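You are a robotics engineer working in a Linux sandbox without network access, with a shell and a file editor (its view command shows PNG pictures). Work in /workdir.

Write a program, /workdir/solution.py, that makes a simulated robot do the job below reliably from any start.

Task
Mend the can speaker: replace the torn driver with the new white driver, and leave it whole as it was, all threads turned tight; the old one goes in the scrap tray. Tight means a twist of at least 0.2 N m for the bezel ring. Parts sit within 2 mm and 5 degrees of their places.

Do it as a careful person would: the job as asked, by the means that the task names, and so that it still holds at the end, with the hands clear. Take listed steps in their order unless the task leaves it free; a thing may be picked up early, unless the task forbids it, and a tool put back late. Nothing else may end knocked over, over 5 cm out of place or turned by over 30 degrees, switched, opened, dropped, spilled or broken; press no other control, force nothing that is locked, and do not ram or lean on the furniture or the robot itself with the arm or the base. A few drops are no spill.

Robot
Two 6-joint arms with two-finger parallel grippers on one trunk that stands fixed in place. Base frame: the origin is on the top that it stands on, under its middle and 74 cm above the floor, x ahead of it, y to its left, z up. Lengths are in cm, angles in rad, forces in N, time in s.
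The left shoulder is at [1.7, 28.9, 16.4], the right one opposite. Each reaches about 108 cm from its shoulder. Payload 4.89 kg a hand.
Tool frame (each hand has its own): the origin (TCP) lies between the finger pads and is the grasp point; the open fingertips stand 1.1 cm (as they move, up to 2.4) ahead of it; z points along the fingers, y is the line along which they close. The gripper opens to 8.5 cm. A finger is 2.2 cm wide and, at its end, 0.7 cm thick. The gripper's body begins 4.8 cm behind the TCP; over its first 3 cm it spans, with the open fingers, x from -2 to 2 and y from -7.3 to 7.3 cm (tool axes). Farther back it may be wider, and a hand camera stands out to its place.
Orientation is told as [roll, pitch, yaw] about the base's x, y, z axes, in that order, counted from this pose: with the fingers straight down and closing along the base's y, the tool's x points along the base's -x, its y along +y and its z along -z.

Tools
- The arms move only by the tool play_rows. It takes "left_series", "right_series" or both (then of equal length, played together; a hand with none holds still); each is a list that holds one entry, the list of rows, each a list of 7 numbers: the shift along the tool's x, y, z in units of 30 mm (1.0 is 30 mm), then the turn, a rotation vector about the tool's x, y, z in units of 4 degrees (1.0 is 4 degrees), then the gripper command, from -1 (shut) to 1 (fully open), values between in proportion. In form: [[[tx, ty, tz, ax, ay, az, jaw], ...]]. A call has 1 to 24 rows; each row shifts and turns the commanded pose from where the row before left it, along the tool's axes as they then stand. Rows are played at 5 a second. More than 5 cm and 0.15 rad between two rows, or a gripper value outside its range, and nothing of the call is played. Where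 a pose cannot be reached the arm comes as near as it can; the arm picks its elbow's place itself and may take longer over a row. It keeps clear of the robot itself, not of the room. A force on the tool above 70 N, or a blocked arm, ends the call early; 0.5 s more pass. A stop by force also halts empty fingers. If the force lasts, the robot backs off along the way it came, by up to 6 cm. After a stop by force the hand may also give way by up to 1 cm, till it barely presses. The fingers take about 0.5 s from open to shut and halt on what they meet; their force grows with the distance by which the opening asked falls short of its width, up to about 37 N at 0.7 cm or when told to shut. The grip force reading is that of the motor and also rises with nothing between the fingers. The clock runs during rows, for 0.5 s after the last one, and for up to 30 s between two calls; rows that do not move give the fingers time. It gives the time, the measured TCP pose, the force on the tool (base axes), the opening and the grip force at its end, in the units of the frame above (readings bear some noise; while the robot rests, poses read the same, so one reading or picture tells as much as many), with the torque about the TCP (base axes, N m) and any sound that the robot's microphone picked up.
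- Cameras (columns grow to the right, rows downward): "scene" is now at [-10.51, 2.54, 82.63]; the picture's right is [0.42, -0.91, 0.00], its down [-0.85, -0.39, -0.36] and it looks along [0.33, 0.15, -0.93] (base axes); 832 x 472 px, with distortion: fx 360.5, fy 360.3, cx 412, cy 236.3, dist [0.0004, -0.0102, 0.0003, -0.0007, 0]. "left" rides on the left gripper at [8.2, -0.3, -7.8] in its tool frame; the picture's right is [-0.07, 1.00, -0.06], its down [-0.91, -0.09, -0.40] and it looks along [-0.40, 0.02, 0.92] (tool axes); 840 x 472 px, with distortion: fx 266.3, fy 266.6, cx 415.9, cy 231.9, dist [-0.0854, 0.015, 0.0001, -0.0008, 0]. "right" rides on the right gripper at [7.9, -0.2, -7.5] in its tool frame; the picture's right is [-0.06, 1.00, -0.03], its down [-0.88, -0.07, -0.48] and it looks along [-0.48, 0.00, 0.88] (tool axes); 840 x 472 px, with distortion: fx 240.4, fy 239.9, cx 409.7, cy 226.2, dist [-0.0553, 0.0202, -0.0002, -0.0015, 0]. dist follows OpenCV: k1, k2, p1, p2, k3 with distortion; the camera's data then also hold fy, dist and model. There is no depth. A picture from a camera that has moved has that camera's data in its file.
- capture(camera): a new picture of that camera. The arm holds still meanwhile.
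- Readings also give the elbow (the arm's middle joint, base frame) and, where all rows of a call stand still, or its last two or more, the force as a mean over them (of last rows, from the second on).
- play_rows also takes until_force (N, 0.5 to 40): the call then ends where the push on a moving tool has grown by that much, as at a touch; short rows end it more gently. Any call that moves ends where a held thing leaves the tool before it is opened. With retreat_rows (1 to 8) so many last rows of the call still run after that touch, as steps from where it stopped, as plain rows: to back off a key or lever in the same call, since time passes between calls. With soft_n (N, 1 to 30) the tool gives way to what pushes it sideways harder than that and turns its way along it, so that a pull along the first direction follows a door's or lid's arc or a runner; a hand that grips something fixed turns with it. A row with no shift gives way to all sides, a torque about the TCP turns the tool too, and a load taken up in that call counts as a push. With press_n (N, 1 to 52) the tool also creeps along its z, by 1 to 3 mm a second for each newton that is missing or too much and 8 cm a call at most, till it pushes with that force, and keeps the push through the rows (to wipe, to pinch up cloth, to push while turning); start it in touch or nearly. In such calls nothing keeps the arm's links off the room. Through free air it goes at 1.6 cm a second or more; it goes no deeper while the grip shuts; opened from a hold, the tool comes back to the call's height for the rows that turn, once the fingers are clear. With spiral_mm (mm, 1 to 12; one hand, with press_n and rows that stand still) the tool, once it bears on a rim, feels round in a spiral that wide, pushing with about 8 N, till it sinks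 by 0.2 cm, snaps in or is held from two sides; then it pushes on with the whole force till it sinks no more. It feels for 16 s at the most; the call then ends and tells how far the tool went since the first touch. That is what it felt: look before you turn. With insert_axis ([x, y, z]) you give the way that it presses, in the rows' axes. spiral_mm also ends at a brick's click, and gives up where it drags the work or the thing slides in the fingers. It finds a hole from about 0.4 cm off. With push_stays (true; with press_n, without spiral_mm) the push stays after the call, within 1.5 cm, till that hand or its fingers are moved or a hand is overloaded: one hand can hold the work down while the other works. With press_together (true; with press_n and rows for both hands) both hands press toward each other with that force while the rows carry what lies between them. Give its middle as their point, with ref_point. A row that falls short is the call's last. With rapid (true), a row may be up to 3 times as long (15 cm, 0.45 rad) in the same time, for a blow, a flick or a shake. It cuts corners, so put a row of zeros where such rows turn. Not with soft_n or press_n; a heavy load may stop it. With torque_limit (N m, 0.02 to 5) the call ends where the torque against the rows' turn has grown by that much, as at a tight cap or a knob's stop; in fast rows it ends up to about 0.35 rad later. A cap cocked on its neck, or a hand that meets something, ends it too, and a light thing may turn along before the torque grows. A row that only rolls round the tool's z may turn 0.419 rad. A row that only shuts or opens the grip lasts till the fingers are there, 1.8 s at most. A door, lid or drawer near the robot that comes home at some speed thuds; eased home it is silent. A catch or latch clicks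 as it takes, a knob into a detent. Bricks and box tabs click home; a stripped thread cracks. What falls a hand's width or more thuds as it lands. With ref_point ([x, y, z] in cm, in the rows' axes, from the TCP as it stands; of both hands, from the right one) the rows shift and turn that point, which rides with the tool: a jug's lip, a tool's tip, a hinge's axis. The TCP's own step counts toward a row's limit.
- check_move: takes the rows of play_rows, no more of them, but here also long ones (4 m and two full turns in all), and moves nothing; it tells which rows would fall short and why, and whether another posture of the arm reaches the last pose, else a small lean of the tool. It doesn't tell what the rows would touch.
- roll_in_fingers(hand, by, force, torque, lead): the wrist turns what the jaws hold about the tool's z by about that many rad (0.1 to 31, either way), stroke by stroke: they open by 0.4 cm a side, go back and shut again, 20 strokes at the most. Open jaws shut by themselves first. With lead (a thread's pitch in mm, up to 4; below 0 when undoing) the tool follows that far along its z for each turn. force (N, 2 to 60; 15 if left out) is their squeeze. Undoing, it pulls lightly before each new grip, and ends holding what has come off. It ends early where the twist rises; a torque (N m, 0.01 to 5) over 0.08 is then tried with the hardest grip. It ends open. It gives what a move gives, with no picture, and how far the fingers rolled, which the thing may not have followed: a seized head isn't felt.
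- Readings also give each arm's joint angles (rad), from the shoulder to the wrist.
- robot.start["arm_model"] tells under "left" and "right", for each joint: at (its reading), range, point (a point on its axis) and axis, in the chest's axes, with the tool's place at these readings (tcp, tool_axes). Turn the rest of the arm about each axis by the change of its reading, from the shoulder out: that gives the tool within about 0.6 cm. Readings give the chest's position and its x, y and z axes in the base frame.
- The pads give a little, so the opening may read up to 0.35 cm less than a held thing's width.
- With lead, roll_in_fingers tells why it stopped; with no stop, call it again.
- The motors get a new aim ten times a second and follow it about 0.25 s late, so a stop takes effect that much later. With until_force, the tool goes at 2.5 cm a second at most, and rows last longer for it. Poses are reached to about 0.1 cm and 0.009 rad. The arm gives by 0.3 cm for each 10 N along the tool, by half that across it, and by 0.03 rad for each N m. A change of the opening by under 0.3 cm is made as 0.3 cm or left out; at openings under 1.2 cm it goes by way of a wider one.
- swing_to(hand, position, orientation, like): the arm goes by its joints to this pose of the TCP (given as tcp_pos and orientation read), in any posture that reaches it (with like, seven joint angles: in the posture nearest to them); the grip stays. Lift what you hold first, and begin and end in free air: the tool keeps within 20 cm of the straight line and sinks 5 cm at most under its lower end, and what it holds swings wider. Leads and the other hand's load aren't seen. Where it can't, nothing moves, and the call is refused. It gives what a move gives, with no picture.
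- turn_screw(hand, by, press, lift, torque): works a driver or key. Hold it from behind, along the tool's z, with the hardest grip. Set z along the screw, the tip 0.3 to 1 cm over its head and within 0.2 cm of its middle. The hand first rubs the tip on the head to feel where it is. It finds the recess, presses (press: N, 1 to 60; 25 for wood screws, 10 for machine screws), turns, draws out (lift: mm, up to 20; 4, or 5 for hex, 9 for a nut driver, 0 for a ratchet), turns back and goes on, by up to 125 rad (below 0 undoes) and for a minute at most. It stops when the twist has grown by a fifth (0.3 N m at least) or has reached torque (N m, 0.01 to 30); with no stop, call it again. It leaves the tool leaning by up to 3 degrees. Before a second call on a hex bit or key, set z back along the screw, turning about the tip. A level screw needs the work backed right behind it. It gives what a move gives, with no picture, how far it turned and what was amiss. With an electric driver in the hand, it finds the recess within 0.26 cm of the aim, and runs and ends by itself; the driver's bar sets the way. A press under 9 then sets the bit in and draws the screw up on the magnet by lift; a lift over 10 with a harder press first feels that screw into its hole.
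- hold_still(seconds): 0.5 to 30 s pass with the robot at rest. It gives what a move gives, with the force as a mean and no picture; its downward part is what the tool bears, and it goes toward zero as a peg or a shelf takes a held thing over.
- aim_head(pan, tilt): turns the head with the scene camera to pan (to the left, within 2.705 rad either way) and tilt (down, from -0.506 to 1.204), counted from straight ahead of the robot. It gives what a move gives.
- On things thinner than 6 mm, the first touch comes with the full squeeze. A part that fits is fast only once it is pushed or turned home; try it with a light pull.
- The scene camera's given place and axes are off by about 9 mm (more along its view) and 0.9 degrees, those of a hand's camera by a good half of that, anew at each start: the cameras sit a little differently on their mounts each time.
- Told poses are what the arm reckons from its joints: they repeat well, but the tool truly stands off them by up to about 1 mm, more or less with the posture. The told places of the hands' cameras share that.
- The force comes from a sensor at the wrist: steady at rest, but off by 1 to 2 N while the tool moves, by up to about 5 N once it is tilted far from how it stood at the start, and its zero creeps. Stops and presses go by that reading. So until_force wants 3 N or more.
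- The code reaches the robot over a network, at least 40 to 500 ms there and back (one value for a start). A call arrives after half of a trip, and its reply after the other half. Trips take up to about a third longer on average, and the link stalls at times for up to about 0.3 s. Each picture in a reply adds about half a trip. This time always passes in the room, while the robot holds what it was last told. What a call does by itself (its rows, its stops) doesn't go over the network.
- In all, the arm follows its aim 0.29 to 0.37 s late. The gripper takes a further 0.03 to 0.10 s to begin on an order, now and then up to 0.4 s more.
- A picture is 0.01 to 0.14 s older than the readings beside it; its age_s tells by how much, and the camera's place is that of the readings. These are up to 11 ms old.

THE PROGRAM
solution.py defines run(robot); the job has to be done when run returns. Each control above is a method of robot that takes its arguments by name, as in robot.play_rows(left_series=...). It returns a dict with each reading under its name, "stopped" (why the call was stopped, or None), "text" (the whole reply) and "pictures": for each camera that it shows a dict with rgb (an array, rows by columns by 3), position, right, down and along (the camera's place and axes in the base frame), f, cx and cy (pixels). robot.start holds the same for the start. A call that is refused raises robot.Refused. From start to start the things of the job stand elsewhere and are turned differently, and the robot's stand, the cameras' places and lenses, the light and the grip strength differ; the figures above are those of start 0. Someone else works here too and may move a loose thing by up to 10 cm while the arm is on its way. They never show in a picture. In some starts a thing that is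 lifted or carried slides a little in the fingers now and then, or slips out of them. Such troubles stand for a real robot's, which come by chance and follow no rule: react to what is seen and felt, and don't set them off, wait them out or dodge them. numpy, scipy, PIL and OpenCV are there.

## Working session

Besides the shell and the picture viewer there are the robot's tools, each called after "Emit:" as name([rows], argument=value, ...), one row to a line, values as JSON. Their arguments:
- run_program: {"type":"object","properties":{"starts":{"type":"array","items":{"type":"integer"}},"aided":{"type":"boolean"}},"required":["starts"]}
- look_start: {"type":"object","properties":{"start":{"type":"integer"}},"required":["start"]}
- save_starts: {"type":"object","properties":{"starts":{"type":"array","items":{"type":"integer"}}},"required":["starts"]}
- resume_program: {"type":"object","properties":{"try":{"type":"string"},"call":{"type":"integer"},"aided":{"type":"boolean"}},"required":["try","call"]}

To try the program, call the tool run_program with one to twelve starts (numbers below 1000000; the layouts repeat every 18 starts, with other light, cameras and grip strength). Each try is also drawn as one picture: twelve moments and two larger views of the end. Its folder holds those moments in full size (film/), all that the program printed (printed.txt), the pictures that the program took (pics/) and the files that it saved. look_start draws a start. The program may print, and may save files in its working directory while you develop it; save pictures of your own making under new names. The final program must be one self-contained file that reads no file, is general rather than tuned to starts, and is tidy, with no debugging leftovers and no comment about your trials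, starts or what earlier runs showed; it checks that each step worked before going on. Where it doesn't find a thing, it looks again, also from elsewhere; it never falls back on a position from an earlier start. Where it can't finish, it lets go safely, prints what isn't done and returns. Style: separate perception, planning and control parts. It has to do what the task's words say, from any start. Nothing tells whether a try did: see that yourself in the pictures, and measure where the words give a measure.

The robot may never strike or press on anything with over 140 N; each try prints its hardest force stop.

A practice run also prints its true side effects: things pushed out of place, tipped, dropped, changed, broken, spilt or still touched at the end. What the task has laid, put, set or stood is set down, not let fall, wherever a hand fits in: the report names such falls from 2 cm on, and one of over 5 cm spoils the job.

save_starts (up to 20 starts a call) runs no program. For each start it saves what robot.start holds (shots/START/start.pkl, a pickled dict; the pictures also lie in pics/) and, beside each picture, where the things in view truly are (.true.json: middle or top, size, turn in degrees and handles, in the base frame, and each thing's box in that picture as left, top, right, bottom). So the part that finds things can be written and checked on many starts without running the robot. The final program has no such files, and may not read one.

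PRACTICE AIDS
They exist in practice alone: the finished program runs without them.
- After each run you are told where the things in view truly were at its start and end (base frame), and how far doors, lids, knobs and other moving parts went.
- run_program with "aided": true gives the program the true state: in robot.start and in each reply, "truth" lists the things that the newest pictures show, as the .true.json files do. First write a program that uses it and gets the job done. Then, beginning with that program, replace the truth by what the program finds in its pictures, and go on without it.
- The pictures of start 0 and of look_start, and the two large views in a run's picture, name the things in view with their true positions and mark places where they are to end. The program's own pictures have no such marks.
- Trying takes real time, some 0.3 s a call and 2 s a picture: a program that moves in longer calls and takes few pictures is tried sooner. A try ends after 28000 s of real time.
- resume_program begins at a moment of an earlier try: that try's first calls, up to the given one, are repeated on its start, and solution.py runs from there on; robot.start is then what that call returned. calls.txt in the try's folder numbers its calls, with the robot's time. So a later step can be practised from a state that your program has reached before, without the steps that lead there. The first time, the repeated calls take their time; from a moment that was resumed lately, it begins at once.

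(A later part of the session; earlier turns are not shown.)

```bash
cd /workdir && cat src/4_plan.py src/4b_grasp.py
```

```text
# ======================================================================================
# Planning
# ======================================================================================

ROOM = Box(np.array([9.0, 0.0, 50.0]), np.array([41.0, 56.0, 100.0]))
REST = {side: mirrored(side, (30, 16, 36, 0, 0.5)) for side in SIDES}
LEFT_ASIDES = ((7, 5, 60, -1.2, 0), (24, 42, 70, 1.8, 0.3))
LEFT_OUTLOOKS = ((24, 4, 30, -0.6, 0.4), (30, 26, 31, 0.3, 0.4), (36, 12, 34, 0, 0))
OUTLOOKS = [(side, mirrored(side, pose)) for pose in LEFT_OUTLOOKS for side in SIDES]
TRAVEL_GAP, GRASP_GAP = 1.5, 0.55
YAWS = np.arange(-180, 180, 5) * DEG
TILTS = np.array([0, 12, -12, 24, -24, 35, 50]) * DEG
HOLDING_TILTS = np.array([68, 63, 58]) * DEG
TURNING_TILT = -20 * DEG


@dataclass
class Space:
    """What one hand has to keep clear of."""
    side: str
    table: float
    solids: list
    other: Hand
    snags: list

    def gaps(self, poses, hand):
        """Clearance of the arm from each obstacle (columns) at each pose (rows)."""
        poses = np.atleast_2d(poses)
        joints = joint_angles(self.side, poses)
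        valid = np.all((joints > JOINT_RANGE[:, 0]) & (joints < JOINT_RANGE[:, 1]), axis=1)
        result = np.full((len(poses), len(self.solids) + len(MAST) + 5), -np.inf)
        others, other_radii = arm_balls(OTHER[self.side], self.other.pose[None], self.other.balls())
        other_radii[:len(BALL_MARGINS)] += BALL_MARGINS
        for rows in np.array_split(np.flatnonzero(valid), 1 + len(poses) // 200):
            if len(rows) == 0:
                continue
            centres, radii = arm_balls(self.side, poses[rows], hand.balls())
            columns = [solid.distance(centres) for solid in (*self.solids, *MAST)]
            columns += [-ROOM.distance(centres), ball_distance(centres, others, other_radii)]
            columns = [column - radii for column in columns]
            moving = slice(LINK_BALLS[0], None)
            columns.append(centres[:, :, 2] - radii - self.table)
            columns = [column[:, moving].min(axis=1) for column in columns]
            result[rows] = np.stack([*columns, self_gap(centres, radii), self.snag_gap(poses[rows])], axis=1)
        return result

    def snag_gap(self, poses):
        gap = np.full(len(poses), 100.0)
        for snag in self.snags:
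            if snag.side == self.side:
                gap = np.minimum(gap, pose_distance(unwound(self.side, poses), snag.pose) - 3.5)
        return gap

    def gap(self, poses, hand):
        return self.gaps(poses, hand).min(axis=1)

    def least_gap(self, stages, hand):
        """The least clearance over the stages of each of many motions; blocked ones are not followed up."""
        least = np.full(len(stages[0]), np.inf)
        for poses in stages:
            clear = least > GRASP_GAP
            if clear.any():
                least[clear] = np.minimum(least[clear], self.gap(poses[clear], hand))
        return least


def ball_distance(points, centres, radii):
    """Distance of points (pose, point, xyz) from the nearest of the balls (pose, ball, xyz)."""
    squared = dot(points, points)[:, :, None] + dot(centres, centres)[:, None, :]
    squared = squared - 2 * points @ centres.transpose(0, 2, 1)
    return (np.sqrt(np.maximum(squared, 0)) - radii).min(axis=2)


def self_gap(centres, radii):
    """Clearance of wrist and hand from their own arm, beyond the margins that the robot itself keeps."""
    link = np.r_[LINK_OF_BALL, np.full(len(radii) - len(LINK_OF_BALL), len(LINK_BALLS))]
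    hand = link == len(LINK_BALLS)
    padded = radii + np.r_[BALL_MARGINS, np.zeros(hand.sum())]
    pairs = ((link >= 5, link <= 2, radii), (hand, np.isin(link, (1, 2, 4)), padded))
    return np.min([(ball_distance(centres[:, far], centres[:, near], sizes[near]) - radii[far]).min(axis=1)
                   for far, near, sizes in pairs], axis=0)


def pose_distance(a, b):
    return np.linalg.norm((np.asarray(a) - b) * [1, 1, 1, 14, 24], axis=-1)


class Router:
    """Finds a clear way of straight legs between two poses of one hand."""

    def __init__(self, space, hand, goal):
        self.space, self.hand = space, hand
        self.start, self.goal = unwound(space.side, np.array([hand.pose, goal]))
        self.needed = np.minimum(space.gaps([self.start, self.goal], hand).min(axis=0) - 0.1, TRAVEL_GAP)

    def is_clear(self, a, b):
        poses = np.linspace(a, b, 2 + int(pose_distance(a, b) / 0.8))
        jumps = np.abs(np.diff(joint_angles(self.space.side, poses), axis=0))
        return bool(np.all(jumps < 0.2)) and all(np.all(self.space.gaps(some, self.hand) > self.needed)
                                                 for some in (poses[::6], poses))

    def simple_ways(self):
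        yield [self.start, self.goal]
        for rise in (0, 2, 4, 7, 11, 16, 22):
            above = np.array([self.start, self.goal])
            above[:, 2] = above[:, 2].max() + rise
            yield [self.start, *above, self.goal]

    def simple_way(self):
        return next((way for way in self.simple_ways() if all(map(self.is_clear, way, way[1:]))), None)

    def searched_way(self):
        """Grows random trees from both ends until they meet."""
        random = np.random.default_rng(0)
        yaws = (self.start[3], self.goal[3])
        low, high = [2, -35, 8, min(yaws) - 1.5, -0.5], [42, 35, 45, max(yaws) + 1.5, 1.0]
        trees = [[[self.start]], [[self.goal]]]
        for turn in range(2500):
            aim, reached = random.uniform(low, high), []
            for tree, stride in ((trees[turn % 2], random.uniform(3, 20)), (trees[1 - turn % 2], np.inf)):
                branch = min(tree, key=lambda way: pose_distance(way[-1], aim))
                aim = branch[-1] + (aim - branch[-1]) * min(1, stride / pose_distance(branch[-1], aim))
                if not self.is_clear(branch[-1], aim):
                    break
                tree.append(branch + [aim])
                reached.append(aim)
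            if len(reached) == 2:
                return trees[0][-1] + trees[1][-1][-2::-1]
        raise Failure(f"there is no clear way for the {self.space.side} hand")

    def shortened(self, way):
        result, here = [way[0]], 0
        while here < len(way) - 1:
            here = next((to for to in range(len(way) - 1, here + 1, -1) if self.is_clear(way[here], way[to])), here + 1)
            result.append(way[here])
        return result

    def way(self):
        if not np.all(np.isfinite(self.needed)):
            raise Failure(f"a pose is out of the {self.space.side} arm's reach")
        return self.simple_way() or self.shortened(self.searched_way())


def plan_aside(world, side):
    """Where a hand can wait to leave more room to the other than it does at rest."""
    space = Space(side, world.table, world.solids(), Hand(REST[OTHER[side]]), [])
    for pose in (mirrored(side, pose) for pose in LEFT_ASIDES):
        if space.gap(np.linspace(REST[side], pose, 12), Hand(pose)).min() > 1.0:
            return pose
    return REST[side]


def grasp_poses(part, place, yaws, tilt):
    """Poses in which the pads lie on the part and the fingertips stay above what is under it."""
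    scale = place[4]
    room = (part.grip_height - part.tip_height) * scale - 1.1 * abs(np.sin(tilt))
    ahead = fingertip_reach(2 * part.radius * scale) - np.clip(room / np.cos(tilt), 0.35, 1.1)
    poses = np.stack(np.broadcast_arrays(*place[:3] + part.grip_height * scale * UP, yaws, tilt), axis=-1)
    return shifted(poses, -ahead * tool_axes(poses)[..., 2])


def approach(part, poses):
    """The way in to a grasp: a pose to look from, one just clear of the part, and the grasp."""
    near = shifted(poses, part.headroom * UP)
    return [shifted(near, 2.2 * UP + 2.5 * heading(poses[..., 3])), near, poses]


def clear_opening(part, scale):
    return 2 * part.radius * scale + 1.3


def load_balls(shape, place, pose):
    """Balls in the tool frame that cover a round thing held in the given pose."""
    ring = (shape.radius * place[4] - 0.7) * heading(np.arange(8) * np.pi / 4)
    points = np.vstack([ring + height * UP for height in (0.7, shape.height * place[4] - 0.7)])
    return np.c_[(place[:3] + points - pose[:3]) @ tool_axes(pose), np.full(len(points), 0.9)]


def grasp_costs(world, side, idle, part, place, tilt):
    """How cramped the grasp is at each of YAWS, with the other hand in the idle pose; inf if blocked."""
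    spared = [world.support(place), CAN if part is CAN_FOOT else part]
    space = Space(side, world.table - 0.6, world.solids(without=spared), Hand(idle), world.snags)
    hand = Hand(REST[side], clear_opening(part, world.scale))
    lookout, near, grasp = approach(part, grasp_poses(part, place, YAWS, tilt))
    gaps = space.least_gap([grasp, lookout, near, (near + grasp) / 2], hand)
    return np.where(gaps > GRASP_GAP, 1 / np.clip(gaps, GRASP_GAP, 2.5), np.inf)


@dataclass
class Carry:
    """How one hand takes a part and where it leaves it, while the other waits in the idle pose."""
    side: str
    idle: np.ndarray
    tilt: float
    target: np.ndarray
    cost: float
    yaw_from: float = 0.0
    yaw_to: float = 0.0


def with_best_yaws(carry, world, part, held):
    """The carry with its best pair of yaws; the can has to arrive turned as the target is."""
    source = held.place if held else world.place(part)
    wound_from, wound_to = (unwound(carry.side, grasp_poses(part, place, YAWS, carry.tilt))[:, 3]
                            for place in (source, carry.target))
    if held:
        wound_from, cost_from = held.pose[3:4], np.zeros(1)
    else:
        cost_from = 0.15 * np.abs(wound_from) + grasp_costs(world, carry.side, carry.idle, part, source, carry.tilt)
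    turn = wound_to - wound_from[:, None]
    costs = cost_from[:, None] + grasp_costs(world, carry.side, carry.idle, part, carry.target, carry.tilt)
    costs += 0.3 * np.abs(turn)
    if part is CAN:
        costs[np.abs(source[3] + turn - carry.target[3]) > 11 * DEG] = np.inf
    i, j = np.unravel_index(np.argmin(costs), costs.shape)
    return replace(carry, yaw_from=wound_from[i], yaw_to=wound_to[j], cost=carry.cost + costs[i, j])


def plan_carry(world, part, targets, held=None, tilts=TILTS):
    """The easiest way to bring the part to one of the targets, which come in order of preference."""
    sides, tilts = ([held.side], held.pose[4:]) if held else (SIDES, tilts[np.abs(tilts) < part.most_tilt])
    aside = {side: plan_aside(world, side) for side in SIDES}
    options = [Carry(side, idle[OTHER[side]], tilt, target, 0.05 * rank + 4 * abs(tilt) + 0.7 * (idle is aside))
               for rank, target in enumerate(targets) for side in sides for tilt in tilts for idle in (REST, aside)]
    best, least = None, np.inf
    for option in sorted(options, key=lambda carry: carry.cost):
        if option.cost + 1.0 < least:
            carry = with_best_yaws(option, world, part, held)
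            if carry.cost < least:
                best, least = carry, carry.cost
    return best


def free_spots(world, part, near, gap):
    """Places on the bare table or well inside the board where the part can stand, nearest first."""
    points = np.array([17.0, 0.0, world.table + 0.3]) + lattice([16, 28, 0], np.array([2.0, 2.0, 1.0]))
    radius = part.radius * world.scale
    free = points[:, 0] + radius + 2.5 < world.front_edge[0] + world.front_edge[1] * points[:, 1]
    for solid in (*MAST, *world.solids(without=(part, BOARD))):
        free &= solid.distance(points) > radius + gap
    if BOARD in world.places:
        board = BOARD.solid(world.places[BOARD])
        beyond = replace(board, half=board.half + 20 * UP).distance(points)
        free &= (beyond if part is CAN else np.abs(beyond)) > radius + 0.8
    order = np.argsort(distance(points[free], near))
    return [world.standing(point) for point in points[free][order]]


def tray_spots(world):
    tray = world.places[TRAY]
    return [world.standing(tray[:3] + along * heading(tray[3])) for along in (0, -1.2, 1.2, -2.4, 2.4)]


@dataclass
class Vise:
    """One hand holds the can from the side while the other turns the ring between two yaws."""
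    holder: str
    tilt: float
    yaw: float
    low: float
    high: float
    cost: float


def longest_run(flags):
    """First and last index of the longest run of true flags."""
    bounds = np.flatnonzero(np.diff(np.r_[False, flags, False])).reshape(-1, 2)
    first, end = max(bounds, key=lambda run: run[1] - run[0], default=(0, 1))
    return [first, end - 1]


def plan_vise(world):
    options = []
    for holder in SIDES:
        for tilt in HOLDING_TILTS:
            costs = grasp_costs(world, holder, REST[OTHER[holder]], CAN_FOOT, world.place(CAN), tilt)
            for yaw, cost in zip(YAWS[np.isfinite(costs)], costs[np.isfinite(costs)]):
                hold = Hand(grasp_poses(CAN_FOOT, world.place(CAN), yaw, tilt), 2 * CAN.radius * world.scale)
                space = Space(OTHER[holder], world.table, world.solids(without=(CAN,)), hold, world.snags)
                poses = grasp_poses(RING, world.seat(RING), yaw + np.arange(-45, 46, 5) * DEG, TURNING_TILT)
                hand = Hand(poses[0], clear_opening(RING, world.scale))
                gaps = space.least_gap([poses, approach(RING, poses)[1]], hand)
                low, high = poses[longest_run(gaps > GRASP_GAP), 3]
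                if high - low > 39 * DEG:
                    options.append(Vise(holder, tilt, yaw, low, high, cost + 2 / (high - low)))
    return min(options, key=lambda vise: vise.cost, default=None)


def work_cost(world):
    """How cramped the work on the can is where it stands."""
    vise = plan_vise(world)
    carry = vise and plan_carry(replace(world, stack=[TORN_DRIVER]), TORN_DRIVER, tray_spots(world))
    return vise.cost + 0.2 * carry.cost if carry else np.inf


def plan_work_spot(world):
    """The carry that brings the can to a spot with more room for both hands, if that is worth it."""
    here = world.place(CAN)
    best, least = None, work_cost(world)
    for spot in free_spots(world, CAN, here, 1.5):
        spot[3] = here[3]
        trouble = 0.5 + 0.07 * distance(spot, here)
        if trouble + 2.2 > least:
            break
        cost = trouble + work_cost(world.moved(CAN, spot))
        carry = cost < least and plan_carry(world, CAN, [spot])
        if carry:
            best, least = carry, cost
    return best


def plan_viewpoints(space, hand, point, count):
    """Poses that show a point to the hand's camera in ways as unlike as there is room for."""
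    turns = np.array([[*point, yaw, tilt] for yaw in np.arange(-75, 76, 15) * DEG for tilt in (-0.3, 0.2, 0.7)])
    spots = np.array([[1.5, 0, 5], [5, -6, 6], [5, 6, 6], [9, 0, 5], [1, 0, 13]])
    poses = np.vstack([shifted(turns, -tool_axes(turns) @ spot) for spot in spots])
    traits = np.c_[poses[:, 3:], np.repeat(spots, len(turns), axis=0) / 9]
    novelty = np.where(space.gap(poses, hand) > 2.2, np.inf, 0.0)
    chosen = []
    while len(chosen) < count and novelty.any():
        best = np.argmax(novelty)
        novelty[best] = 0.0
        if Router(space, hand, poses[best]).simple_way():
            chosen.append(unwound(space.side, poses[[best]])[0])
            novelty = np.minimum(novelty, np.linalg.norm(traits - traits[best], axis=1))
    return sorted(chosen, key=lambda pose: pose[3])


@dataclass
class Grip:
    """A part in a hand, given by the hand's pose and the part's place at one moment."""
    side: str
    part: Round
    pose: np.ndarray
    place: np.ndarray

    def place_at(self, pose):
        foot = pose[:3] + tool_axes(pose) @ tool_axes(self.pose).T @ (self.place[:3] - self.pose[:3])
        return np.r_[foot, self.place[3] + pose[3] - self.pose[3], self.place[4]]

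    def pose_for(self, target, yaw):
        pose = np.array([0, 0, 0, yaw, self.pose[4]])
        return shifted(pose, target[:3] - self.place_at(pose)[:3])
```

```bash
cd /workdir && cat src/5_control.py src/6_skills.py
```

```text
# ======================================================================================
# Control
# ======================================================================================

SEATED, CAN_LIFT, RING_PULL = 0.18, 1.7, 1.5
SEAT_SEARCH = ((0, 0), (0, 0), (0.14, 0), (-0.14, 0), (0, 0.14), (0, -0.14), (0.28, 0), (-0.28, 0))


class Rig:
    """The robot's motions, touch and cameras."""

    def __init__(self, robot):
        self.robot = robot
        self.readings = dict(robot.start)
        self.asked_opening = {side: min(self.opening(side), FULL_OPENING) for side in SIDES}

    def frame(self, side):
        turn = Rotation.from_euler("xyz", self.readings[f"{side}_orientation"]).as_matrix()
        return np.array(self.readings[f"{side}_tcp_pos"], float), turn @ FINGERS_DOWN

    def pose(self, side):
        point, axes = self.frame(side)
        pose = np.r_[point, np.arctan2(-axes[0, 1], axes[1, 1]), np.arctan2(axes[2, 0], -axes[2, 2])]
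        return unwound(side, pose[None])[0]

    def opening(self, side):
        return float(self.readings[f"{side}_gripper_width"])

    def is_squeezing(self, side):
        return self.opening(side) > self.asked_opening[side] + 1.5

    def jaw(self, side):
        return 2 * self.asked_opening[side] / FULL_OPENING - 1

    def force(self, side):
        return np.array(self.readings[f"{side}_force"], float)

    def twist(self, side):
        return float(self.readings[f"{side}_moment"][2])

    def picture(self, camera):
        return self.robot.capture(camera=camera)["pictures"][camera]

    def aim_head(self, pan, tilt):
        self.readings.update(self.robot.aim_head(pan=pan, tilt=tilt))

    def play(self, side, rows, **limits):
        """Plays the rows; tells why they were stopped, or None."""
        for some in np.array_split(np.array(rows), (len(rows) + 23) // 24):
            try:
                reply = self.robot.play_rows(**{f"{side}_series": [some.tolist()]}, **limits)
            except self.robot.Refused as refusal:
                raise Failure(f"a move was refused ({refusal})") from refusal
            self.readings.update(reply)
            if reply["stopped"]:
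                return reply["stopped"]
        return None

    def rows_through(self, side, poses, start=None):
        """One row for each pose, counted from the start pose or else from where the hand is."""
        point, axes = self.frame(side) if start is None else (start[:3], tool_axes(start))
        rows = []
        for pose, next_axes in zip(poses, tool_axes(poses)):
            turn = Rotation.from_matrix(axes.T @ next_axes).as_rotvec()
            parts = 1 + int(np.linalg.norm(turn) / 0.145)
            rows += parts * [[*(pose[:3] - point) @ axes / (3 * parts), *turn / (4 * DEG * parts), self.jaw(side)]]
            point, axes = pose[:3], next_axes
        return rows

    def follow(self, side, way, step=3.0, **limits):
        """Goes along straight legs, by the given step a row, and pauses at their corners."""
        poses = []
        for a, b in zip(way, way[1:]):
            count = int(max(np.linalg.norm(b[:3] - a[:3]) / step, np.linalg.norm(b[3:] - a[3:]) / 0.13)) + 1
            poses += poses[-1:] + list(np.linspace(a, b, count + 1)[1:])
        return self.play(side, self.rows_through(side, poses), **limits)

    def move(self, side, way, step=3.0, **limits):
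        """Goes from where the hand is through the given poses, and has to arrive."""
        way = unwound(side, np.array([self.pose(side), *way]))
        stopped = self.follow(side, way, step, **limits)
        if stopped or pose_distance(self.pose(side), way[-1]) > 1.5:
            raise Blocked(side, self.pose(side), stopped or "it fell short")

    def settle(self, side, pose):
        for _ in range(3):
            if np.linalg.norm(self.pose(side)[:3] - pose[:3]) > 0.04:
                self.move(side, [pose])

    def rise(self, side, height, step=1.0):
        self.move(side, [shifted(self.pose(side), height * UP)], step)

    def touch(self, side, depth):
        """Sinks gently until the hand bears on something; tells its height there, or -inf."""
        start = self.pose(side)
        if not self.follow(side, [start, shifted(start, -depth * UP)], 0.18, until_force=3.5):
            return -np.inf
        self.rise(side, -0.2)
        return self.pose(side)[2]

    def grip(self, side, opening):
        """Drives the jaws toward the opening; tells the opening that they reach."""
        if abs(opening - self.asked_opening[side]) > 0.15:
            self.asked_opening[side] = opening
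            self.play(side, [[0, 0, 0, 0, 0, 0, self.jaw(side)]])
        return self.opening(side)


class Worker:
    """Looks at, takes and puts the things, and keeps the model of them up to date."""

    def __init__(self, robot):
        self.rig, self.world = Rig(robot), World()
        self.mounts = {}
        self.last_seen = {}
        self.held = None

    # ----- getting about -----

    def hand(self, side):
        hand = Hand(self.rig.pose(side), self.rig.opening(side))
        if self.held and self.held.side == side:
            hand.load = load_balls(self.world.shape(self.held.part), self.held.place, self.held.pose)
        return hand

    def space(self, side):
        return Space(side, self.world.table, self.world.solids(), self.hand(OTHER[side]), self.world.snags)

    def go(self, side, goal, space=None):
        if pose_distance(self.rig.pose(side), goal) > 1.0:
            way = Router(space or self.space(side), self.hand(side), goal).way()
            self.rig.move(side, way[1:], 2.0 if self.held else 4.0)

    def leave_start(self):
        """Brings both hands to rest, high above whatever may stand on the table."""
        self.rig.aim_head(0.0, 1.2)
        for side in SIDES:
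            self.rig.rise(side, max(38 - self.rig.pose(side)[2], 0), 3.0)
        for side in sorted(SIDES, key=lambda side: -self.space(side).gap(REST[side], self.hand(side))[0]):
            self.go(side, REST[side], replace(self.space(side), table=30.0))

    def rest(self, first):
        for side in (first, OTHER[first]):
            self.go(side, REST[side])
            self.rig.grip(side, FULL_OPENING)

    def back_off(self, side):
        """Opens the fingers from what they squeeze and lifts them straight up, as far as there is room."""
        if self.rig.is_squeezing(side):
            self.rig.grip(side, min(self.rig.opening(side) + 1.3, FULL_OPENING))
        hand = self.hand(side)
        poses = shifted(hand.pose, np.outer(np.arange(0, 9, 0.5), UP))
        gaps = replace(self.space(side), solids=self.world.solids(without=LOOSE_THINGS)).gap(poses, hand)
        clear = np.logical_and.accumulate((gaps > min(gaps[0] - 0.1, 1)) & (poses[:, 2] < self.world.table + 12))
        if clear.any():
            self.rig.move(side, poses[clear][-1:], 1.5)

    def withdraw(self):
        """Brings both hands to rest from wherever they are, the one that works from above first."""
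        def lateness(side):
            pose = self.rig.pose(side)
            return pose[2] > 30, pose[4]

        for side in sorted(SIDES, key=lateness):
            self.back_off(side)
            self.go(side, REST[side])
            self.rig.grip(side, FULL_OPENING)

    # ----- looking and feeling -----

    def view(self, camera):
        return View(self.rig.picture(camera), self.mounts.get(camera, np.zeros(6)))

    def note_places(self, views, things):
        """Finds those of the things that are not where they were; tells which needed ones stay missing."""
        world = self.world
        gone = [thing for thing in things if not is_in_place(views, world, thing)]
        self.last_seen.update({thing: world.places.pop(thing) for thing in gone if thing in world.places})
        for thing in gone:
            place = find_on_table(views, world, thing, self.last_seen.get(thing))
            if place is None and thing is TORN_DRIVER and TRAY in world.places:
                place = find_in_tray(views, world)
            if place is not None:
                if thing is CAN and thing in self.last_seen:
                    place[3] = self.last_seen[CAN][3]
                world.places[thing] = place
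        return [thing for thing in gone if thing not in (*world.places, BOARD, BRASS_DRIVER)]

    def survey(self):
        """Looks over the table from the resting hands, and from elsewhere for what they miss."""
        world, views = self.world, [self.view(side) for side in SIDES]
        missing = self.note_places(views, [thing for thing in LOOSE_THINGS if thing not in world.stack])
        for side, pose in OUTLOOKS:
            if missing and self.space(side).gap(pose, self.hand(side))[0] > TRAVEL_GAP:
                self.go(side, pose)
                missing = self.note_places([self.view(side)], missing)
                self.go(side, REST[side])
        if missing and missing[-1] in PARTS and self.note_on_can(views, missing[-1]):
            missing = self.note_places(views, missing[:-1])
        if missing:
            self.last_seen.pop(missing[0], None)
            raise Failure(f"the {missing[0].name} is nowhere to be seen")

    def glance(self, side):
        """Updates the places of the loose parts that one resting hand sees."""
        before = dict(self.world.places)
        self.note_places([self.view(side)], [part for part in PARTS if part in before.keys() - self.world.stack])
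        self.world.places = {**before, **self.world.places}

    def note_on_can(self, views, part):
        """Tells whether a part that slipped has come to lie on the can."""
        world = self.world
        seat = shifted({**self.last_seen, **world.places}.get(CAN, np.zeros(5)), part.seat * world.scale * UP)
        place = find(views, part, seat, np.zeros(5), CERTAIN)
        if place is not None:
            world.stack.append(part)
            world.places[part] = np.r_[place[:4], world.scale]
        return place is not None

    def survey_room(self):
        world, views = self.world, [self.view(camera) for camera in ("scene", *SIDES)]
        leaflet = find_leaflet(views[0], views[1:], world.table)
        if leaflet is not None:
            world.places[LEAFLET] = leaflet
        self.survey()
        world.front_edge = find_front_edge(views, world)

    def sight(self, view, thing):
        """Measures from close by where the thing stands."""
        world = self.world
        thing = thing if thing in world.places else CAN
        place = look(view, world.shape(thing), world.places[thing], free_height=thing in world.stack)
        if place is None:
            raise Failure(f"the {thing.name} is not where it was")
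        world.places[thing] = place

    def calibrate(self):
        """Finds how the hands' cameras sit on their mounts, and with that the table's height."""
        world = self.world
        top = world.places[CAN][:3] + SPEAKER.height * world.scale * UP
        sightings = {side: [] for side in SIDES}
        for side in SIDES:
            self.go(OTHER[side], plan_aside(world, OTHER[side]))
            for pose in plan_viewpoints(self.space(side), self.hand(side), top, 6):
                self.go(side, pose)
                seen = sighting(View(self.rig.picture(side)), SPEAKER, world.places[CAN])
                sightings[side] += [seen] if seen else []
            self.rest(side)
        self.mounts, top, scale = solve_mounts(sightings, top, world.scale)
        world.resize(top[2] - SPEAKER.height * scale, scale)
        world.places[CAN][:2] = top[:2]

    def hover_over(self, side, part, yaw, tilt):
        """Looks at the part from close by and stops just above it; tells the pose that grasps it."""
        def way_in():
            return approach(part, grasp_poses(part, self.world.place(part), yaw, tilt))

        self.rig.grip(side, clear_opening(part, self.world.scale))
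        self.go(side, way_in()[0])
        self.sight(self.view(side), part)
        _, near, grasp = way_in()
        self.rig.move(side, [near], 1.5)
        return grasp

    def feel_top(self):
        """How far above its seat the topmost part on the can stands, as the fingertips feel it."""
        world, rig, part = self.world, self.rig, self.world.stack[-1]
        carry = plan_carry(world, part, [world.seat(part)], tilts=np.zeros(1))
        if carry is None:
            raise Failure("there is no room above the can")
        side, opening = carry.side, part.bore * world.scale
        self.go(OTHER[side], carry.idle)
        pose = self.hover_over(side, part, carry.yaw_from, 0.0)
        pose[2] = world.seat(part)[2] + part.height * world.scale + fingertip_reach(opening)
        rig.move(side, [shifted(pose, 2.5 * UP)], 1.0)
        rig.grip(side, opening)
        height = rig.touch(side, 3.2) - pose[2]
        rig.rise(side, 2.5)
        self.rest(side)
        return height

    # ----- taking and putting -----

    def reach_for(self, side, part, yaw, tilt):
        grasp = self.hover_over(side, part, yaw, tilt)
        self.rig.move(side, [grasp], 0.45, until_force=6.0)
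        self.rig.settle(side, grasp)
        self.shut_on(side, part)

    def shut_on(self, side, part):
        if abs(self.rig.grip(side, 0.0) - 2 * part.radius * self.world.scale) > 0.3:
            raise Failure(f"the {side} hand did not get hold of the {part.name}")

    def note_taken(self, side, part, place):
        self.held = Grip(side, part, self.rig.pose(side), place)
        self.world.remove(part)

    def note_loss(self):
        """Forgets the held part if it has slipped out of the fingers; tells whether it has."""
        lost = self.held is not None and not self.rig.is_squeezing(self.held.side)
        if lost:
            self.last_seen[self.held.part] = self.held.place_at(self.rig.pose(self.held.side))
            self.held = None
        return lost

    def take(self, carry, part):
        self.go(OTHER[carry.side], carry.idle)
        self.reach_for(carry.side, part, carry.yaw_from, carry.tilt)
        self.note_taken(carry.side, part, self.world.place(part))
        self.rig.rise(carry.side, CAN_LIFT if part is CAN else part.headroom)

    def check_grip(self, view):
        """Measures how the held part sits in the fingers."""
        grip, pose = self.held, self.rig.pose(self.held.side)
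        expected = grip.place_at(pose)
        place = look(view, grip.part, expected, 1.3, free_height=True)
        if place is not None and abs(place[2] - expected[2]) < 0.25:
            place = look(view, grip.part, expected, 1.3)
        if place is None:
            raise Failure(f"the {grip.part.name} does not sit in the fingers as it did")
        self.held = replace(grip, pose=np.r_[pose[:4], grip.pose[4]], place=place)

    def lower(self, pose):
        """Sets the held part down from above the pose; tells how far above it the part came to rest."""
        side = self.held.side
        clearance = self.rig.pose(side)[2] - pose[2]
        self.rig.settle(side, shifted(pose, clearance * UP))
        height = self.rig.touch(side, clearance + 1.4) - pose[2]
        if not self.rig.is_squeezing(side):
            raise Failure(f"the {self.held.part.name} slipped out of the fingers")
        return height

    def let_go(self):
        """Opens the fingers and lifts them clear."""
        side, part = self.held.side, self.held.part
        self.held = None
        self.rig.rise(side, 0.1)
        self.rig.grip(side, clear_opening(part, self.world.scale))
        self.rig.rise(side, part.headroom, 1.5)

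    def set_down(self, carry):
        """Puts the held part on the table or into the tray."""
        side, part = self.held.side, self.held.part
        self.go(OTHER[side], carry.idle)
        pose = self.held.pose_for(carry.target, carry.yaw_to)
        self.go(side, shifted(pose, (CAN_LIFT if part is CAN else part.headroom) * UP))
        height = self.lower(pose)
        if not -1.2 < height < (CAN_LIFT + 0.3 if part is CAN else 1.2):
            pose = self.rig.pose(side)
            self.rig.rise(side, 1.5)
            raise Blocked(side, pose, f"the {part.name} found no firm stand")
        place = self.held.place_at(self.rig.pose(side))
        self.world.places[part] = np.r_[place[:2], carry.target[2], place[3:]]
        self.let_go()

    def seat(self, carry):
        """Puts the held part on the can, trying a little off to the sides if it does not drop in."""
        side, part, world = self.held.side, self.held.part, self.world
        limit = SEATED if part is GRILLE else 0.7
        for ahead, aside in SEAT_SEARCH:
            self.go(side, approach(part, self.held.pose_for(world.seat(part), carry.yaw_to))[0])
            view = self.view(side)
            self.check_grip(view)
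            self.sight(view, CAN)
            target = shifted(world.seat(part), [ahead, aside] @ heading(carry.yaw_to + np.array([0, np.pi / 2])))
            _, near, pose = approach(part, self.held.pose_for(target, carry.yaw_to))
            self.rig.move(side, [near, shifted(pose, part.height * UP)], 1.0)
            if self.lower(pose) < limit:
                world.stack.append(part)
                self.let_go()
                return
            self.rig.move(side, [near], 1.0)
        raise Failure(f"the {part.name} does not go into its seat")


class RingTurner:
    """Turns the bezel ring stroke by stroke while the other hand holds the can."""

    def __init__(self, worker, vise):
        self.worker, self.rig, self.world, self.vise = worker, worker.rig, worker.world, vise
        self.side = OTHER[vise.holder]
        self.opening = clear_opening(RING, self.world.scale)
        self.idle_force, self.idle_twist = np.zeros(3), 0.0

    def poses(self, yaws, lift):
        return shifted(grasp_poses(RING, self.world.seat(RING), yaws, TURNING_TILT), np.multiply.outer(lift, UP))

    def arc(self, start, end, lift, step, feed=0.0):
        yaws = np.linspace(start, end, 2 + int(abs(end - start) / step))[1:]
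        return self.rig.rows_through(self.side, self.poses(yaws, lift + feed * (yaws - start)))

    def yaw(self):
        return self.vise.yaw + (self.rig.pose(self.side)[3] - self.vise.yaw + np.pi) % (2 * np.pi) - np.pi

    def pull(self):
        return self.idle_force[2] - self.rig.force(self.side)[2]

    def twist(self):
        return self.rig.twist(self.side) - self.idle_twist

    def close_in(self):
        vise, middle = self.vise, (self.vise.low + self.vise.high) / 2
        self.worker.reach_for(vise.holder, CAN_FOOT, vise.yaw, vise.tilt)
        point, axes = self.rig.frame(vise.holder)
        self.world.places[CAN][:2] += axes[:2, 1] * ((point - self.world.places[CAN][:3])[:2] @ axes[:2, 1])
        _, near, grasp = approach(RING, self.poses(middle, 0.0))
        self.rig.grip(self.side, self.opening)
        self.worker.go(self.side, near)
        self.rig.move(self.side, [grasp], 0.45, until_force=6.0)

    def swing_open(self, yaw, lift):
        self.rig.grip(self.side, self.opening)
        if self.rig.play(self.side, self.arc(self.yaw(), yaw, lift, 8 * DEG)):
            raise Failure("the turning hand met something")

    def regrip(self, yaw, lift):
        self.swing_open(yaw, lift)
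        self.idle_force, self.idle_twist = self.rig.force(self.side), self.rig.twist(self.side)
        self.worker.shut_on(self.side, RING)

    def stroke(self, start, end, lift, step, torque):
        """Takes a new grip at the start and turns; tells by how much, and whether the ring resisted."""
        self.regrip(start, lift)
        stopped = self.rig.play(self.side, self.arc(start, end, lift, step, THREAD_LEAD), torque_limit=torque)
        return abs(self.yaw() - start), bool(stopped)

    def comes_off(self):
        """Pulls at the ring; it ends lifted if it follows, and else where it was."""
        start = self.rig.pose(self.side)
        for lift in np.linspace(0, RING_PULL, 6)[1:]:
            self.rig.move(self.side, [shifted(start, lift * UP)])
            if self.pull() > 6.0:
                self.rig.move(self.side, [start])
                return False
        return True

    def unscrew(self):
        """Ends with the ring in the turning hand and the other hand at rest."""
        turned = 0.0
        while turned < THREAD_TURN or not self.comes_off():
            if turned > 2 * THREAD_TURN:
                raise Failure("the bezel ring does not come off")
            lift = THREAD_LEAD * min(turned, THREAD_TURN)
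            turned += max(self.stroke(self.vise.low, self.vise.high, lift, 6 * DEG, 1.5)[0], 0.5)
        self.worker.note_taken(self.side, RING, shifted(self.world.seat(RING), (RING.proud + RING_PULL) * UP))
        self.rig.rise(self.side, RING.headroom - RING_PULL)
        self.rig.grip(self.vise.holder, clear_opening(CAN, self.world.scale))
        self.worker.go(self.vise.holder, REST[self.vise.holder])

    def firm_up(self, lift):
        """Turns on in small steps; tells whether the ring comes to bear well over the twist asked for."""
        if self.yaw() - self.vise.low < 36 * DEG:
            self.regrip(self.vise.high, lift)
        before, after = self.poses(np.array([0, -2 * DEG]), 0.0)
        firm_steps = 0
        for _ in range(18):
            self.rig.play(self.side, self.rig.rows_through(self.side, np.linspace(before, after, 4)[1:], before))
            firm_steps += self.twist() > 1.5 * TIGHT
            if self.twist() > 2.75 * TIGHT or firm_steps == 7:
                return True
        return False

    def tighten(self):
        """Tells whether the ring got tight."""
        turned, tight = 0.0, False
        while turned < 2 * THREAD_TURN and not tight:
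            lift = THREAD_LEAD * max(THREAD_TURN - turned, 0.0)
            angle, resisted = self.stroke(self.vise.high, self.vise.low, lift, 5 * DEG, TIGHT)
            turned += max(angle, 1.0 if resisted else 0.5)
            tight = resisted and self.firm_up(lift)
        self.swing_open((self.vise.low + self.vise.high) / 2, 0.0)
        return tight
```

```bash
cd /workdir && cat src/7_job.py; cat src/dev_log.py; cat build.sh lg.sh
```

```text
# ======================================================================================
# The job
# ======================================================================================

MOST_FAILURES = 10


class Repair:
    """Picks each step from how the things stand, so that it can go on after any mishap."""

    def __init__(self, robot):
        self.worker = Worker(robot)
        self.world = self.worker.world
        self.ready = False
        self.work_spot = None      # where the can was found fit to be worked on
        self.home = None           # where the can has to be put back
        self.tight = False

    def is_seated(self, part):
        return part in self.world.stack and part not in self.world.places

    def is_scrapped(self):
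        return TORN_DRIVER in self.world.places and self.world.support(self.world.places[TORN_DRIVER]) is TRAY

    def next_step(self):
        stack = self.world.stack
        if not self.ready:
            return self.get_ready
        if not self.tight and (self.work_spot is None or distance(self.work_spot, self.world.place(CAN)) > 1.5):
            return self.make_room
        if stack != MENDED[:len(stack)] or not all(map(self.is_seated, stack[:-1])):
            return self.take_off_ring if self.is_seated(RING) else partial(self.put_aside, stack[-1])
        if not self.is_scrapped():
            return partial(self.put_aside, TORN_DRIVER)
        for part in MENDED:
            if not self.is_seated(part):
                return partial(self.fit, part)
        if not self.tight:
            return self.tighten_ring
        return None if self.home is None else self.put_can_back

    def undone(self):
        goals = {"the torn driver is not in the tray": self.is_scrapped(),
                 "the white driver is not in the can": self.is_seated(WHITE_DRIVER),
                 "the speaker is not closed tight": self.tight,
                 "the speaker is not back at its place": self.home is None}
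        return [complaint for complaint, reached in goals.items() if not reached]

    def planned(self, part, *choices):
        """The carry to the first choice of targets that has one within reach."""
        for targets in choices:
            carry = plan_carry(self.world, part, targets, self.worker.held)
            if carry:
                return carry
        raise Failure(f"there is no room to move the {part.name}")

    def parking_spots(self, part):
        near = self.worker.held.place if part is CAN else self.world.place(CAN)
        return free_spots(self.world, part, near, 2.5)[:25]

    def planned_aside(self, part):
        return self.planned(part, tray_spots(self.world) if part is TORN_DRIVER else [], self.parking_spots(part))

    def move(self, part, carry):
        if not self.worker.held:
            self.worker.take(carry, part)
        self.worker.set_down(carry)
        self.worker.rest(carry.side)

    def turner(self):
        vise = plan_vise(self.world)
        if vise is None:
            self.work_spot = None
            raise Failure("there is no room for both hands at the can")
        turner = RingTurner(self.worker, vise)
        turner.close_in()
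        return turner

    # ----- steps -----

    def get_ready(self):
        self.worker.leave_start()
        self.worker.survey_room()
        self.worker.calibrate()
        self.world.places = {CAN: self.world.places[CAN]}
        self.worker.survey_room()
        self.ready = True

    def make_room(self):
        carry = plan_work_spot(self.world)
        if carry:
            self.worker.take(carry, CAN)
            if self.home is None:
                self.home = self.worker.held.place
            self.move(CAN, carry)
        self.work_spot = self.world.place(CAN).copy()

    def take_off_ring(self):
        self.turner().unscrew()
        self.worker.glance(OTHER[self.worker.held.side])
        self.put_aside(RING)

    def put_aside(self, part):
        self.move(part, self.planned_aside(part))

    def fit(self, part):
        seat = self.world.seat(part)
        carry = self.planned(part, [seat], self.parking_spots(part))
        if carry.target is not seat:
            self.move(part, carry)
            raise Failure(f"the {part.name} had to be brought nearer first")
        self.worker.take(carry, part)
        self.worker.seat(carry)
        self.worker.rest(carry.side)
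        if self.worker.feel_top() > 1.4 * part.proud + SEATED:
            self.world.places[part] = self.world.seat(part)
            raise Failure(f"the {part.name} stands too high")

    def tighten_ring(self):
        tight = self.turner().tighten()
        self.worker.withdraw()
        if not tight or self.worker.feel_top() > SEATED:
            self.world.places[GRILLE] = self.world.seat(GRILLE)
            raise Failure("the bezel ring did not screw down on the grille")
        self.tight = True

    def put_can_back(self):
        nearby = [np.r_[spot[:3], self.home[3:]] for spot in free_spots(self.world, CAN, self.home, 1.0)[:8]]
        self.move(CAN, self.planned(CAN, [self.home], nearby))
        self.home = None

    # ----- mishaps -----

    def recover(self, failure):
        """Frees both hands, brings them to rest and looks at how the things stand now."""
        worker = self.worker
        if not worker.note_loss():
            self.world.snags = [*self.world.snags, failure] if isinstance(failure, Blocked) else []
        if worker.held:
            self.put_aside(worker.held.part)
        worker.withdraw()
        if self.ready:
            worker.survey()

    def give_up(self):
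        worker = self.worker
        with suppress(Failure):
            worker.note_loss()
            if worker.held:
                worker.rig.touch(worker.held.side, worker.rig.pose(worker.held.side)[2] - self.world.table)
                worker.let_go()
        with suppress(Failure):
            worker.withdraw()
        print("Not done:", "; ".join(self.undone()) or "the last look at the work")

    def carry_out(self):
        failures = []
        while len(failures) < MOST_FAILURES:
            try:
                if failures:
                    self.recover(failures[-1])
                for step in iter(self.next_step, None):
                    step()
                    self.worker.survey()
                print("The speaker is mended.")
                return
            except Failure as failure:
                print("Trouble:", failure)
                failures.append(failure)
        self.give_up()


def run(robot):
    Repair(robot).carry_out()

# ---------------- development logging ----------------
import pickle, traceback, time
np.set_printoptions(precision=2, suppress=True, linewidth=200)
_L = dict(n=0, depth=0, t=0, truth={}, looks=[], caps=[], calls=0, states={})
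_f = open('log.txt', 'w')
def log(*a):
    print('%6.1f #%d' % (_L['t'], _L['calls']), ' ' * _L['depth'], *a, file=_f, flush=True)
def _s(x):
    if isinstance(x, (Round, Panel)): return x.name
    if isinstance(x, Carry): return 'Carry(%s%s t%d %d>%d %s)' % (x.side, '*' if x.idle[2] > 50 else '', round(x.tilt / DEG), round(x.yaw_from / DEG), round(x.yaw_to / DEG), x.target[:3])
    if isinstance(x, Vise): return 'Vise(%s t%d y%d %d..%d)' % (x.holder, round(x.tilt / DEG), round(x.yaw / DEG), round(x.low / DEG), round(x.high / DEG))
    if isinstance(x, float): return '%.2f' % x
    if isinstance(x, (list, tuple)): return '[' + ' '.join(map(_s, x[:3])) + ']'
    if isinstance(x, (str, int, np.ndarray, np.bool_)) or x is None: return str(x)
    return '.'
_TN = {'can': 'can speaker', 'grille': 'domed grille', 'brass driver': 'full-range driver'}
def _foot(t): return np.r_[t['centre'][:2], t['foot_top_z'][0]]
class _Spy:
    def __init__(s, r): s._r = r; s.start = r.start; s.Refused = r.Refused
    def __getattr__(s, name):
        def call(**k):
            r = getattr(s._r, name)(**k)
            _L['calls'] += 1
            if 't' in r: _L['t'] = r['t']; _L['last'] = {a: b for a, b in r.items() if a not in ('pictures', 'truth', 'text')}
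            if _L['calls'] > 900: raise RuntimeError('too many calls')
            for a in r:
                if 'out of reach' in a: log('SHORT', a[:5], r[a])
            if r.get('stopped'): log('STOP', r['stopped'][:110])
            for line in r['text'].split('\n'):
                if 'ound' in line and 'round' not in line: log('SOUND', line)
            if name == 'capture':
                _L['n'] += 1; r['pictures'][k['camera']]['n'] = _L['n']
                T = {t['name']: t for t in r.get('truth') or []}
                for n, t in T.items():
                    o = _L['truth'].get(n)
                    if o and 'centre' in t and (np.linalg.norm(np.subtract(t['centre'], o['centre'])) > 0.15 or abs(t['tilt'] - o['tilt']) > 2):
                        log('   truth', n, t['centre'], 'yaw', t['yaw'], 'tilt', t['tilt'])
                _L['truth'].update(T); _L['caps'].append((k['camera'], dict(_L['truth']), list(T), _L.get('last')))
            return r
        return call
def _wrap(owner, name, extra=None, quiet=False):
    f = owner[name] if isinstance(owner, dict) else getattr(owner, name)
    def g(*a, **k):
        head = name + '(' + ' '.join(x for x in map(_s, a) if x != '.') + ')'
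        if not quiet: log(head)
        _L['depth'] += 1
        try: r = f(*a, **k)
        except Failure as e:
            if not getattr(e, 'told', 0): log('FAIL', head, e); e.told = 1
            raise
        finally: _L['depth'] -= 1
        if r is not None or extra or quiet: log(head if quiet else '', '->', _s(r), extra(*a) if extra else '')
        return r
    if isinstance(owner, dict): owner[name] = g
    else: setattr(owner, name, g)
_look = look
def look(view, shape, place, *a, **k):
    r = _look(view, shape, place, *a, **k)
    t = _L['truth'].get(_TN.get(shape.name, shape.name))
    log('look', shape.name, 'pic', view.lens['n'], 'moved', None if r is None else (r - place)[:3], 'err', (r[:3] - _foot(t)) if t and r is not None else '', 'score %.2f' % view.likeness(shape, (place if r is None else r)[None], .16)[0])
    _L['looks'].append(dict(n=view.lens['n'], name=shape.name, stack=[p.name for p in _L['world'].stack], guess=place.copy(), result=r, eye=view.eye, axes=view.axes))
    return r
def _ft(rig, side): return 'F%s M%s' % (rig.force(side), np.array(rig.readings[side + '_moment']))
for _c in (Worker, RingTurner, Repair):
    for _n, _v in list(vars(_c).items()):
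        if callable(_v) and _n[0] != '_' and _n not in 'hand space view poses arc yaw steps parking_spots stroke shut_on turner pull twist next_step is_seated is_scrapped planned_aside regrip swing_open carry_out hover_over note_taken'.split():
            _wrap(_c, _n, quiet=_n in 'go note_places planned lower comes_off'.split())
_wrap(RingTurner, 'stroke', lambda s, *a: _ft(s.rig, s.side) + ' u%s %.2f' % (s.idle_force, s.idle_twist) + ' | ' + _ft(s.rig, s.vise.holder), True)
_wrap(RingTurner, 'pull', None, True)
_wrap(RingTurner, 'twist', lambda s: 'yaw %.1f ' % (s.yaw() / DEG) + _ft(s.rig, s.side) + ' | ' + _ft(s.rig, s.vise.holder), True)
_wrap(Worker, 'shut_on', lambda s, side, p: 'w %.2f %s %s' % (s.rig.opening(side), s.rig.pose(side), s.rig.force(side)), True)
_wrap(Rig, 'touch', lambda s, side, *a: _ft(s, side), True)
_fot0 = find_on_table
def find_on_table(views, world, thing, near=None):
    r = _fot0(views, world, thing, near); t = _L['truth'].get(_TN.get(thing.name, thing.name))
    if r is not None or thing is not BRASS_DRIVER: log('found', thing.name, 'pic', views[0].lens['n'], r, 'err', (r[:3] - _foot(t)) if t and r is not None else '')
    return r
_sm = solve_mounts
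def solve_mounts(*a):
    r = _sm(*a); log('mount', *[(m[:3] / DEG, m[3:]) for m in r[0].values()], r[1], '%.3f' % r[2], _L['truth'].get('bezel ring')); return r
_ri = RingTurner.__init__
def _ri2(s, w, v): log(_s(v)); _ri(s, w, v)
RingTurner.__init__ = _ri2
_wi = Worker.__init__
def _wi2(s, r): _wi(s, r); _L['world'] = s.world
Worker.__init__ = _wi2
MOST_FAILURES = 4
_run = run
def run(robot):
    try: _run(_Spy(robot))
    except Exception: log(traceback.format_exc()); print(traceback.format_exc()[-600:])
    finally:
        log('END', [(n, t.get('centre'), t.get('yaw'), t.get('tilt')) for n, t in _L['truth'].items()])
        pickle.dump((_L['looks'], _L['caps']), open('looks.pkl', 'wb'))
#!/bin/bash
cd /workdir; cat $(ls src/[0-9]*.py | LC_ALL=C sort) > solution.py
for f in "$@"; do cat src/dev_$f.py >> solution.py; done
python3 -m pyflakes solution.py 2>/dev/null | head; python3 -c "compile(open('solution.py').read(),'s','exec')"; wc -l solution.py
#!/bin/bash
# lg.sh run pattern before after
grep -v "STOP stopped\| rest(\|survey()" runs/$1/log.txt | grep -m${5:-1} -B$3 -A$4 "$2" | sed 's/  */ /g; s/-> None//' | cut -c1-170
```

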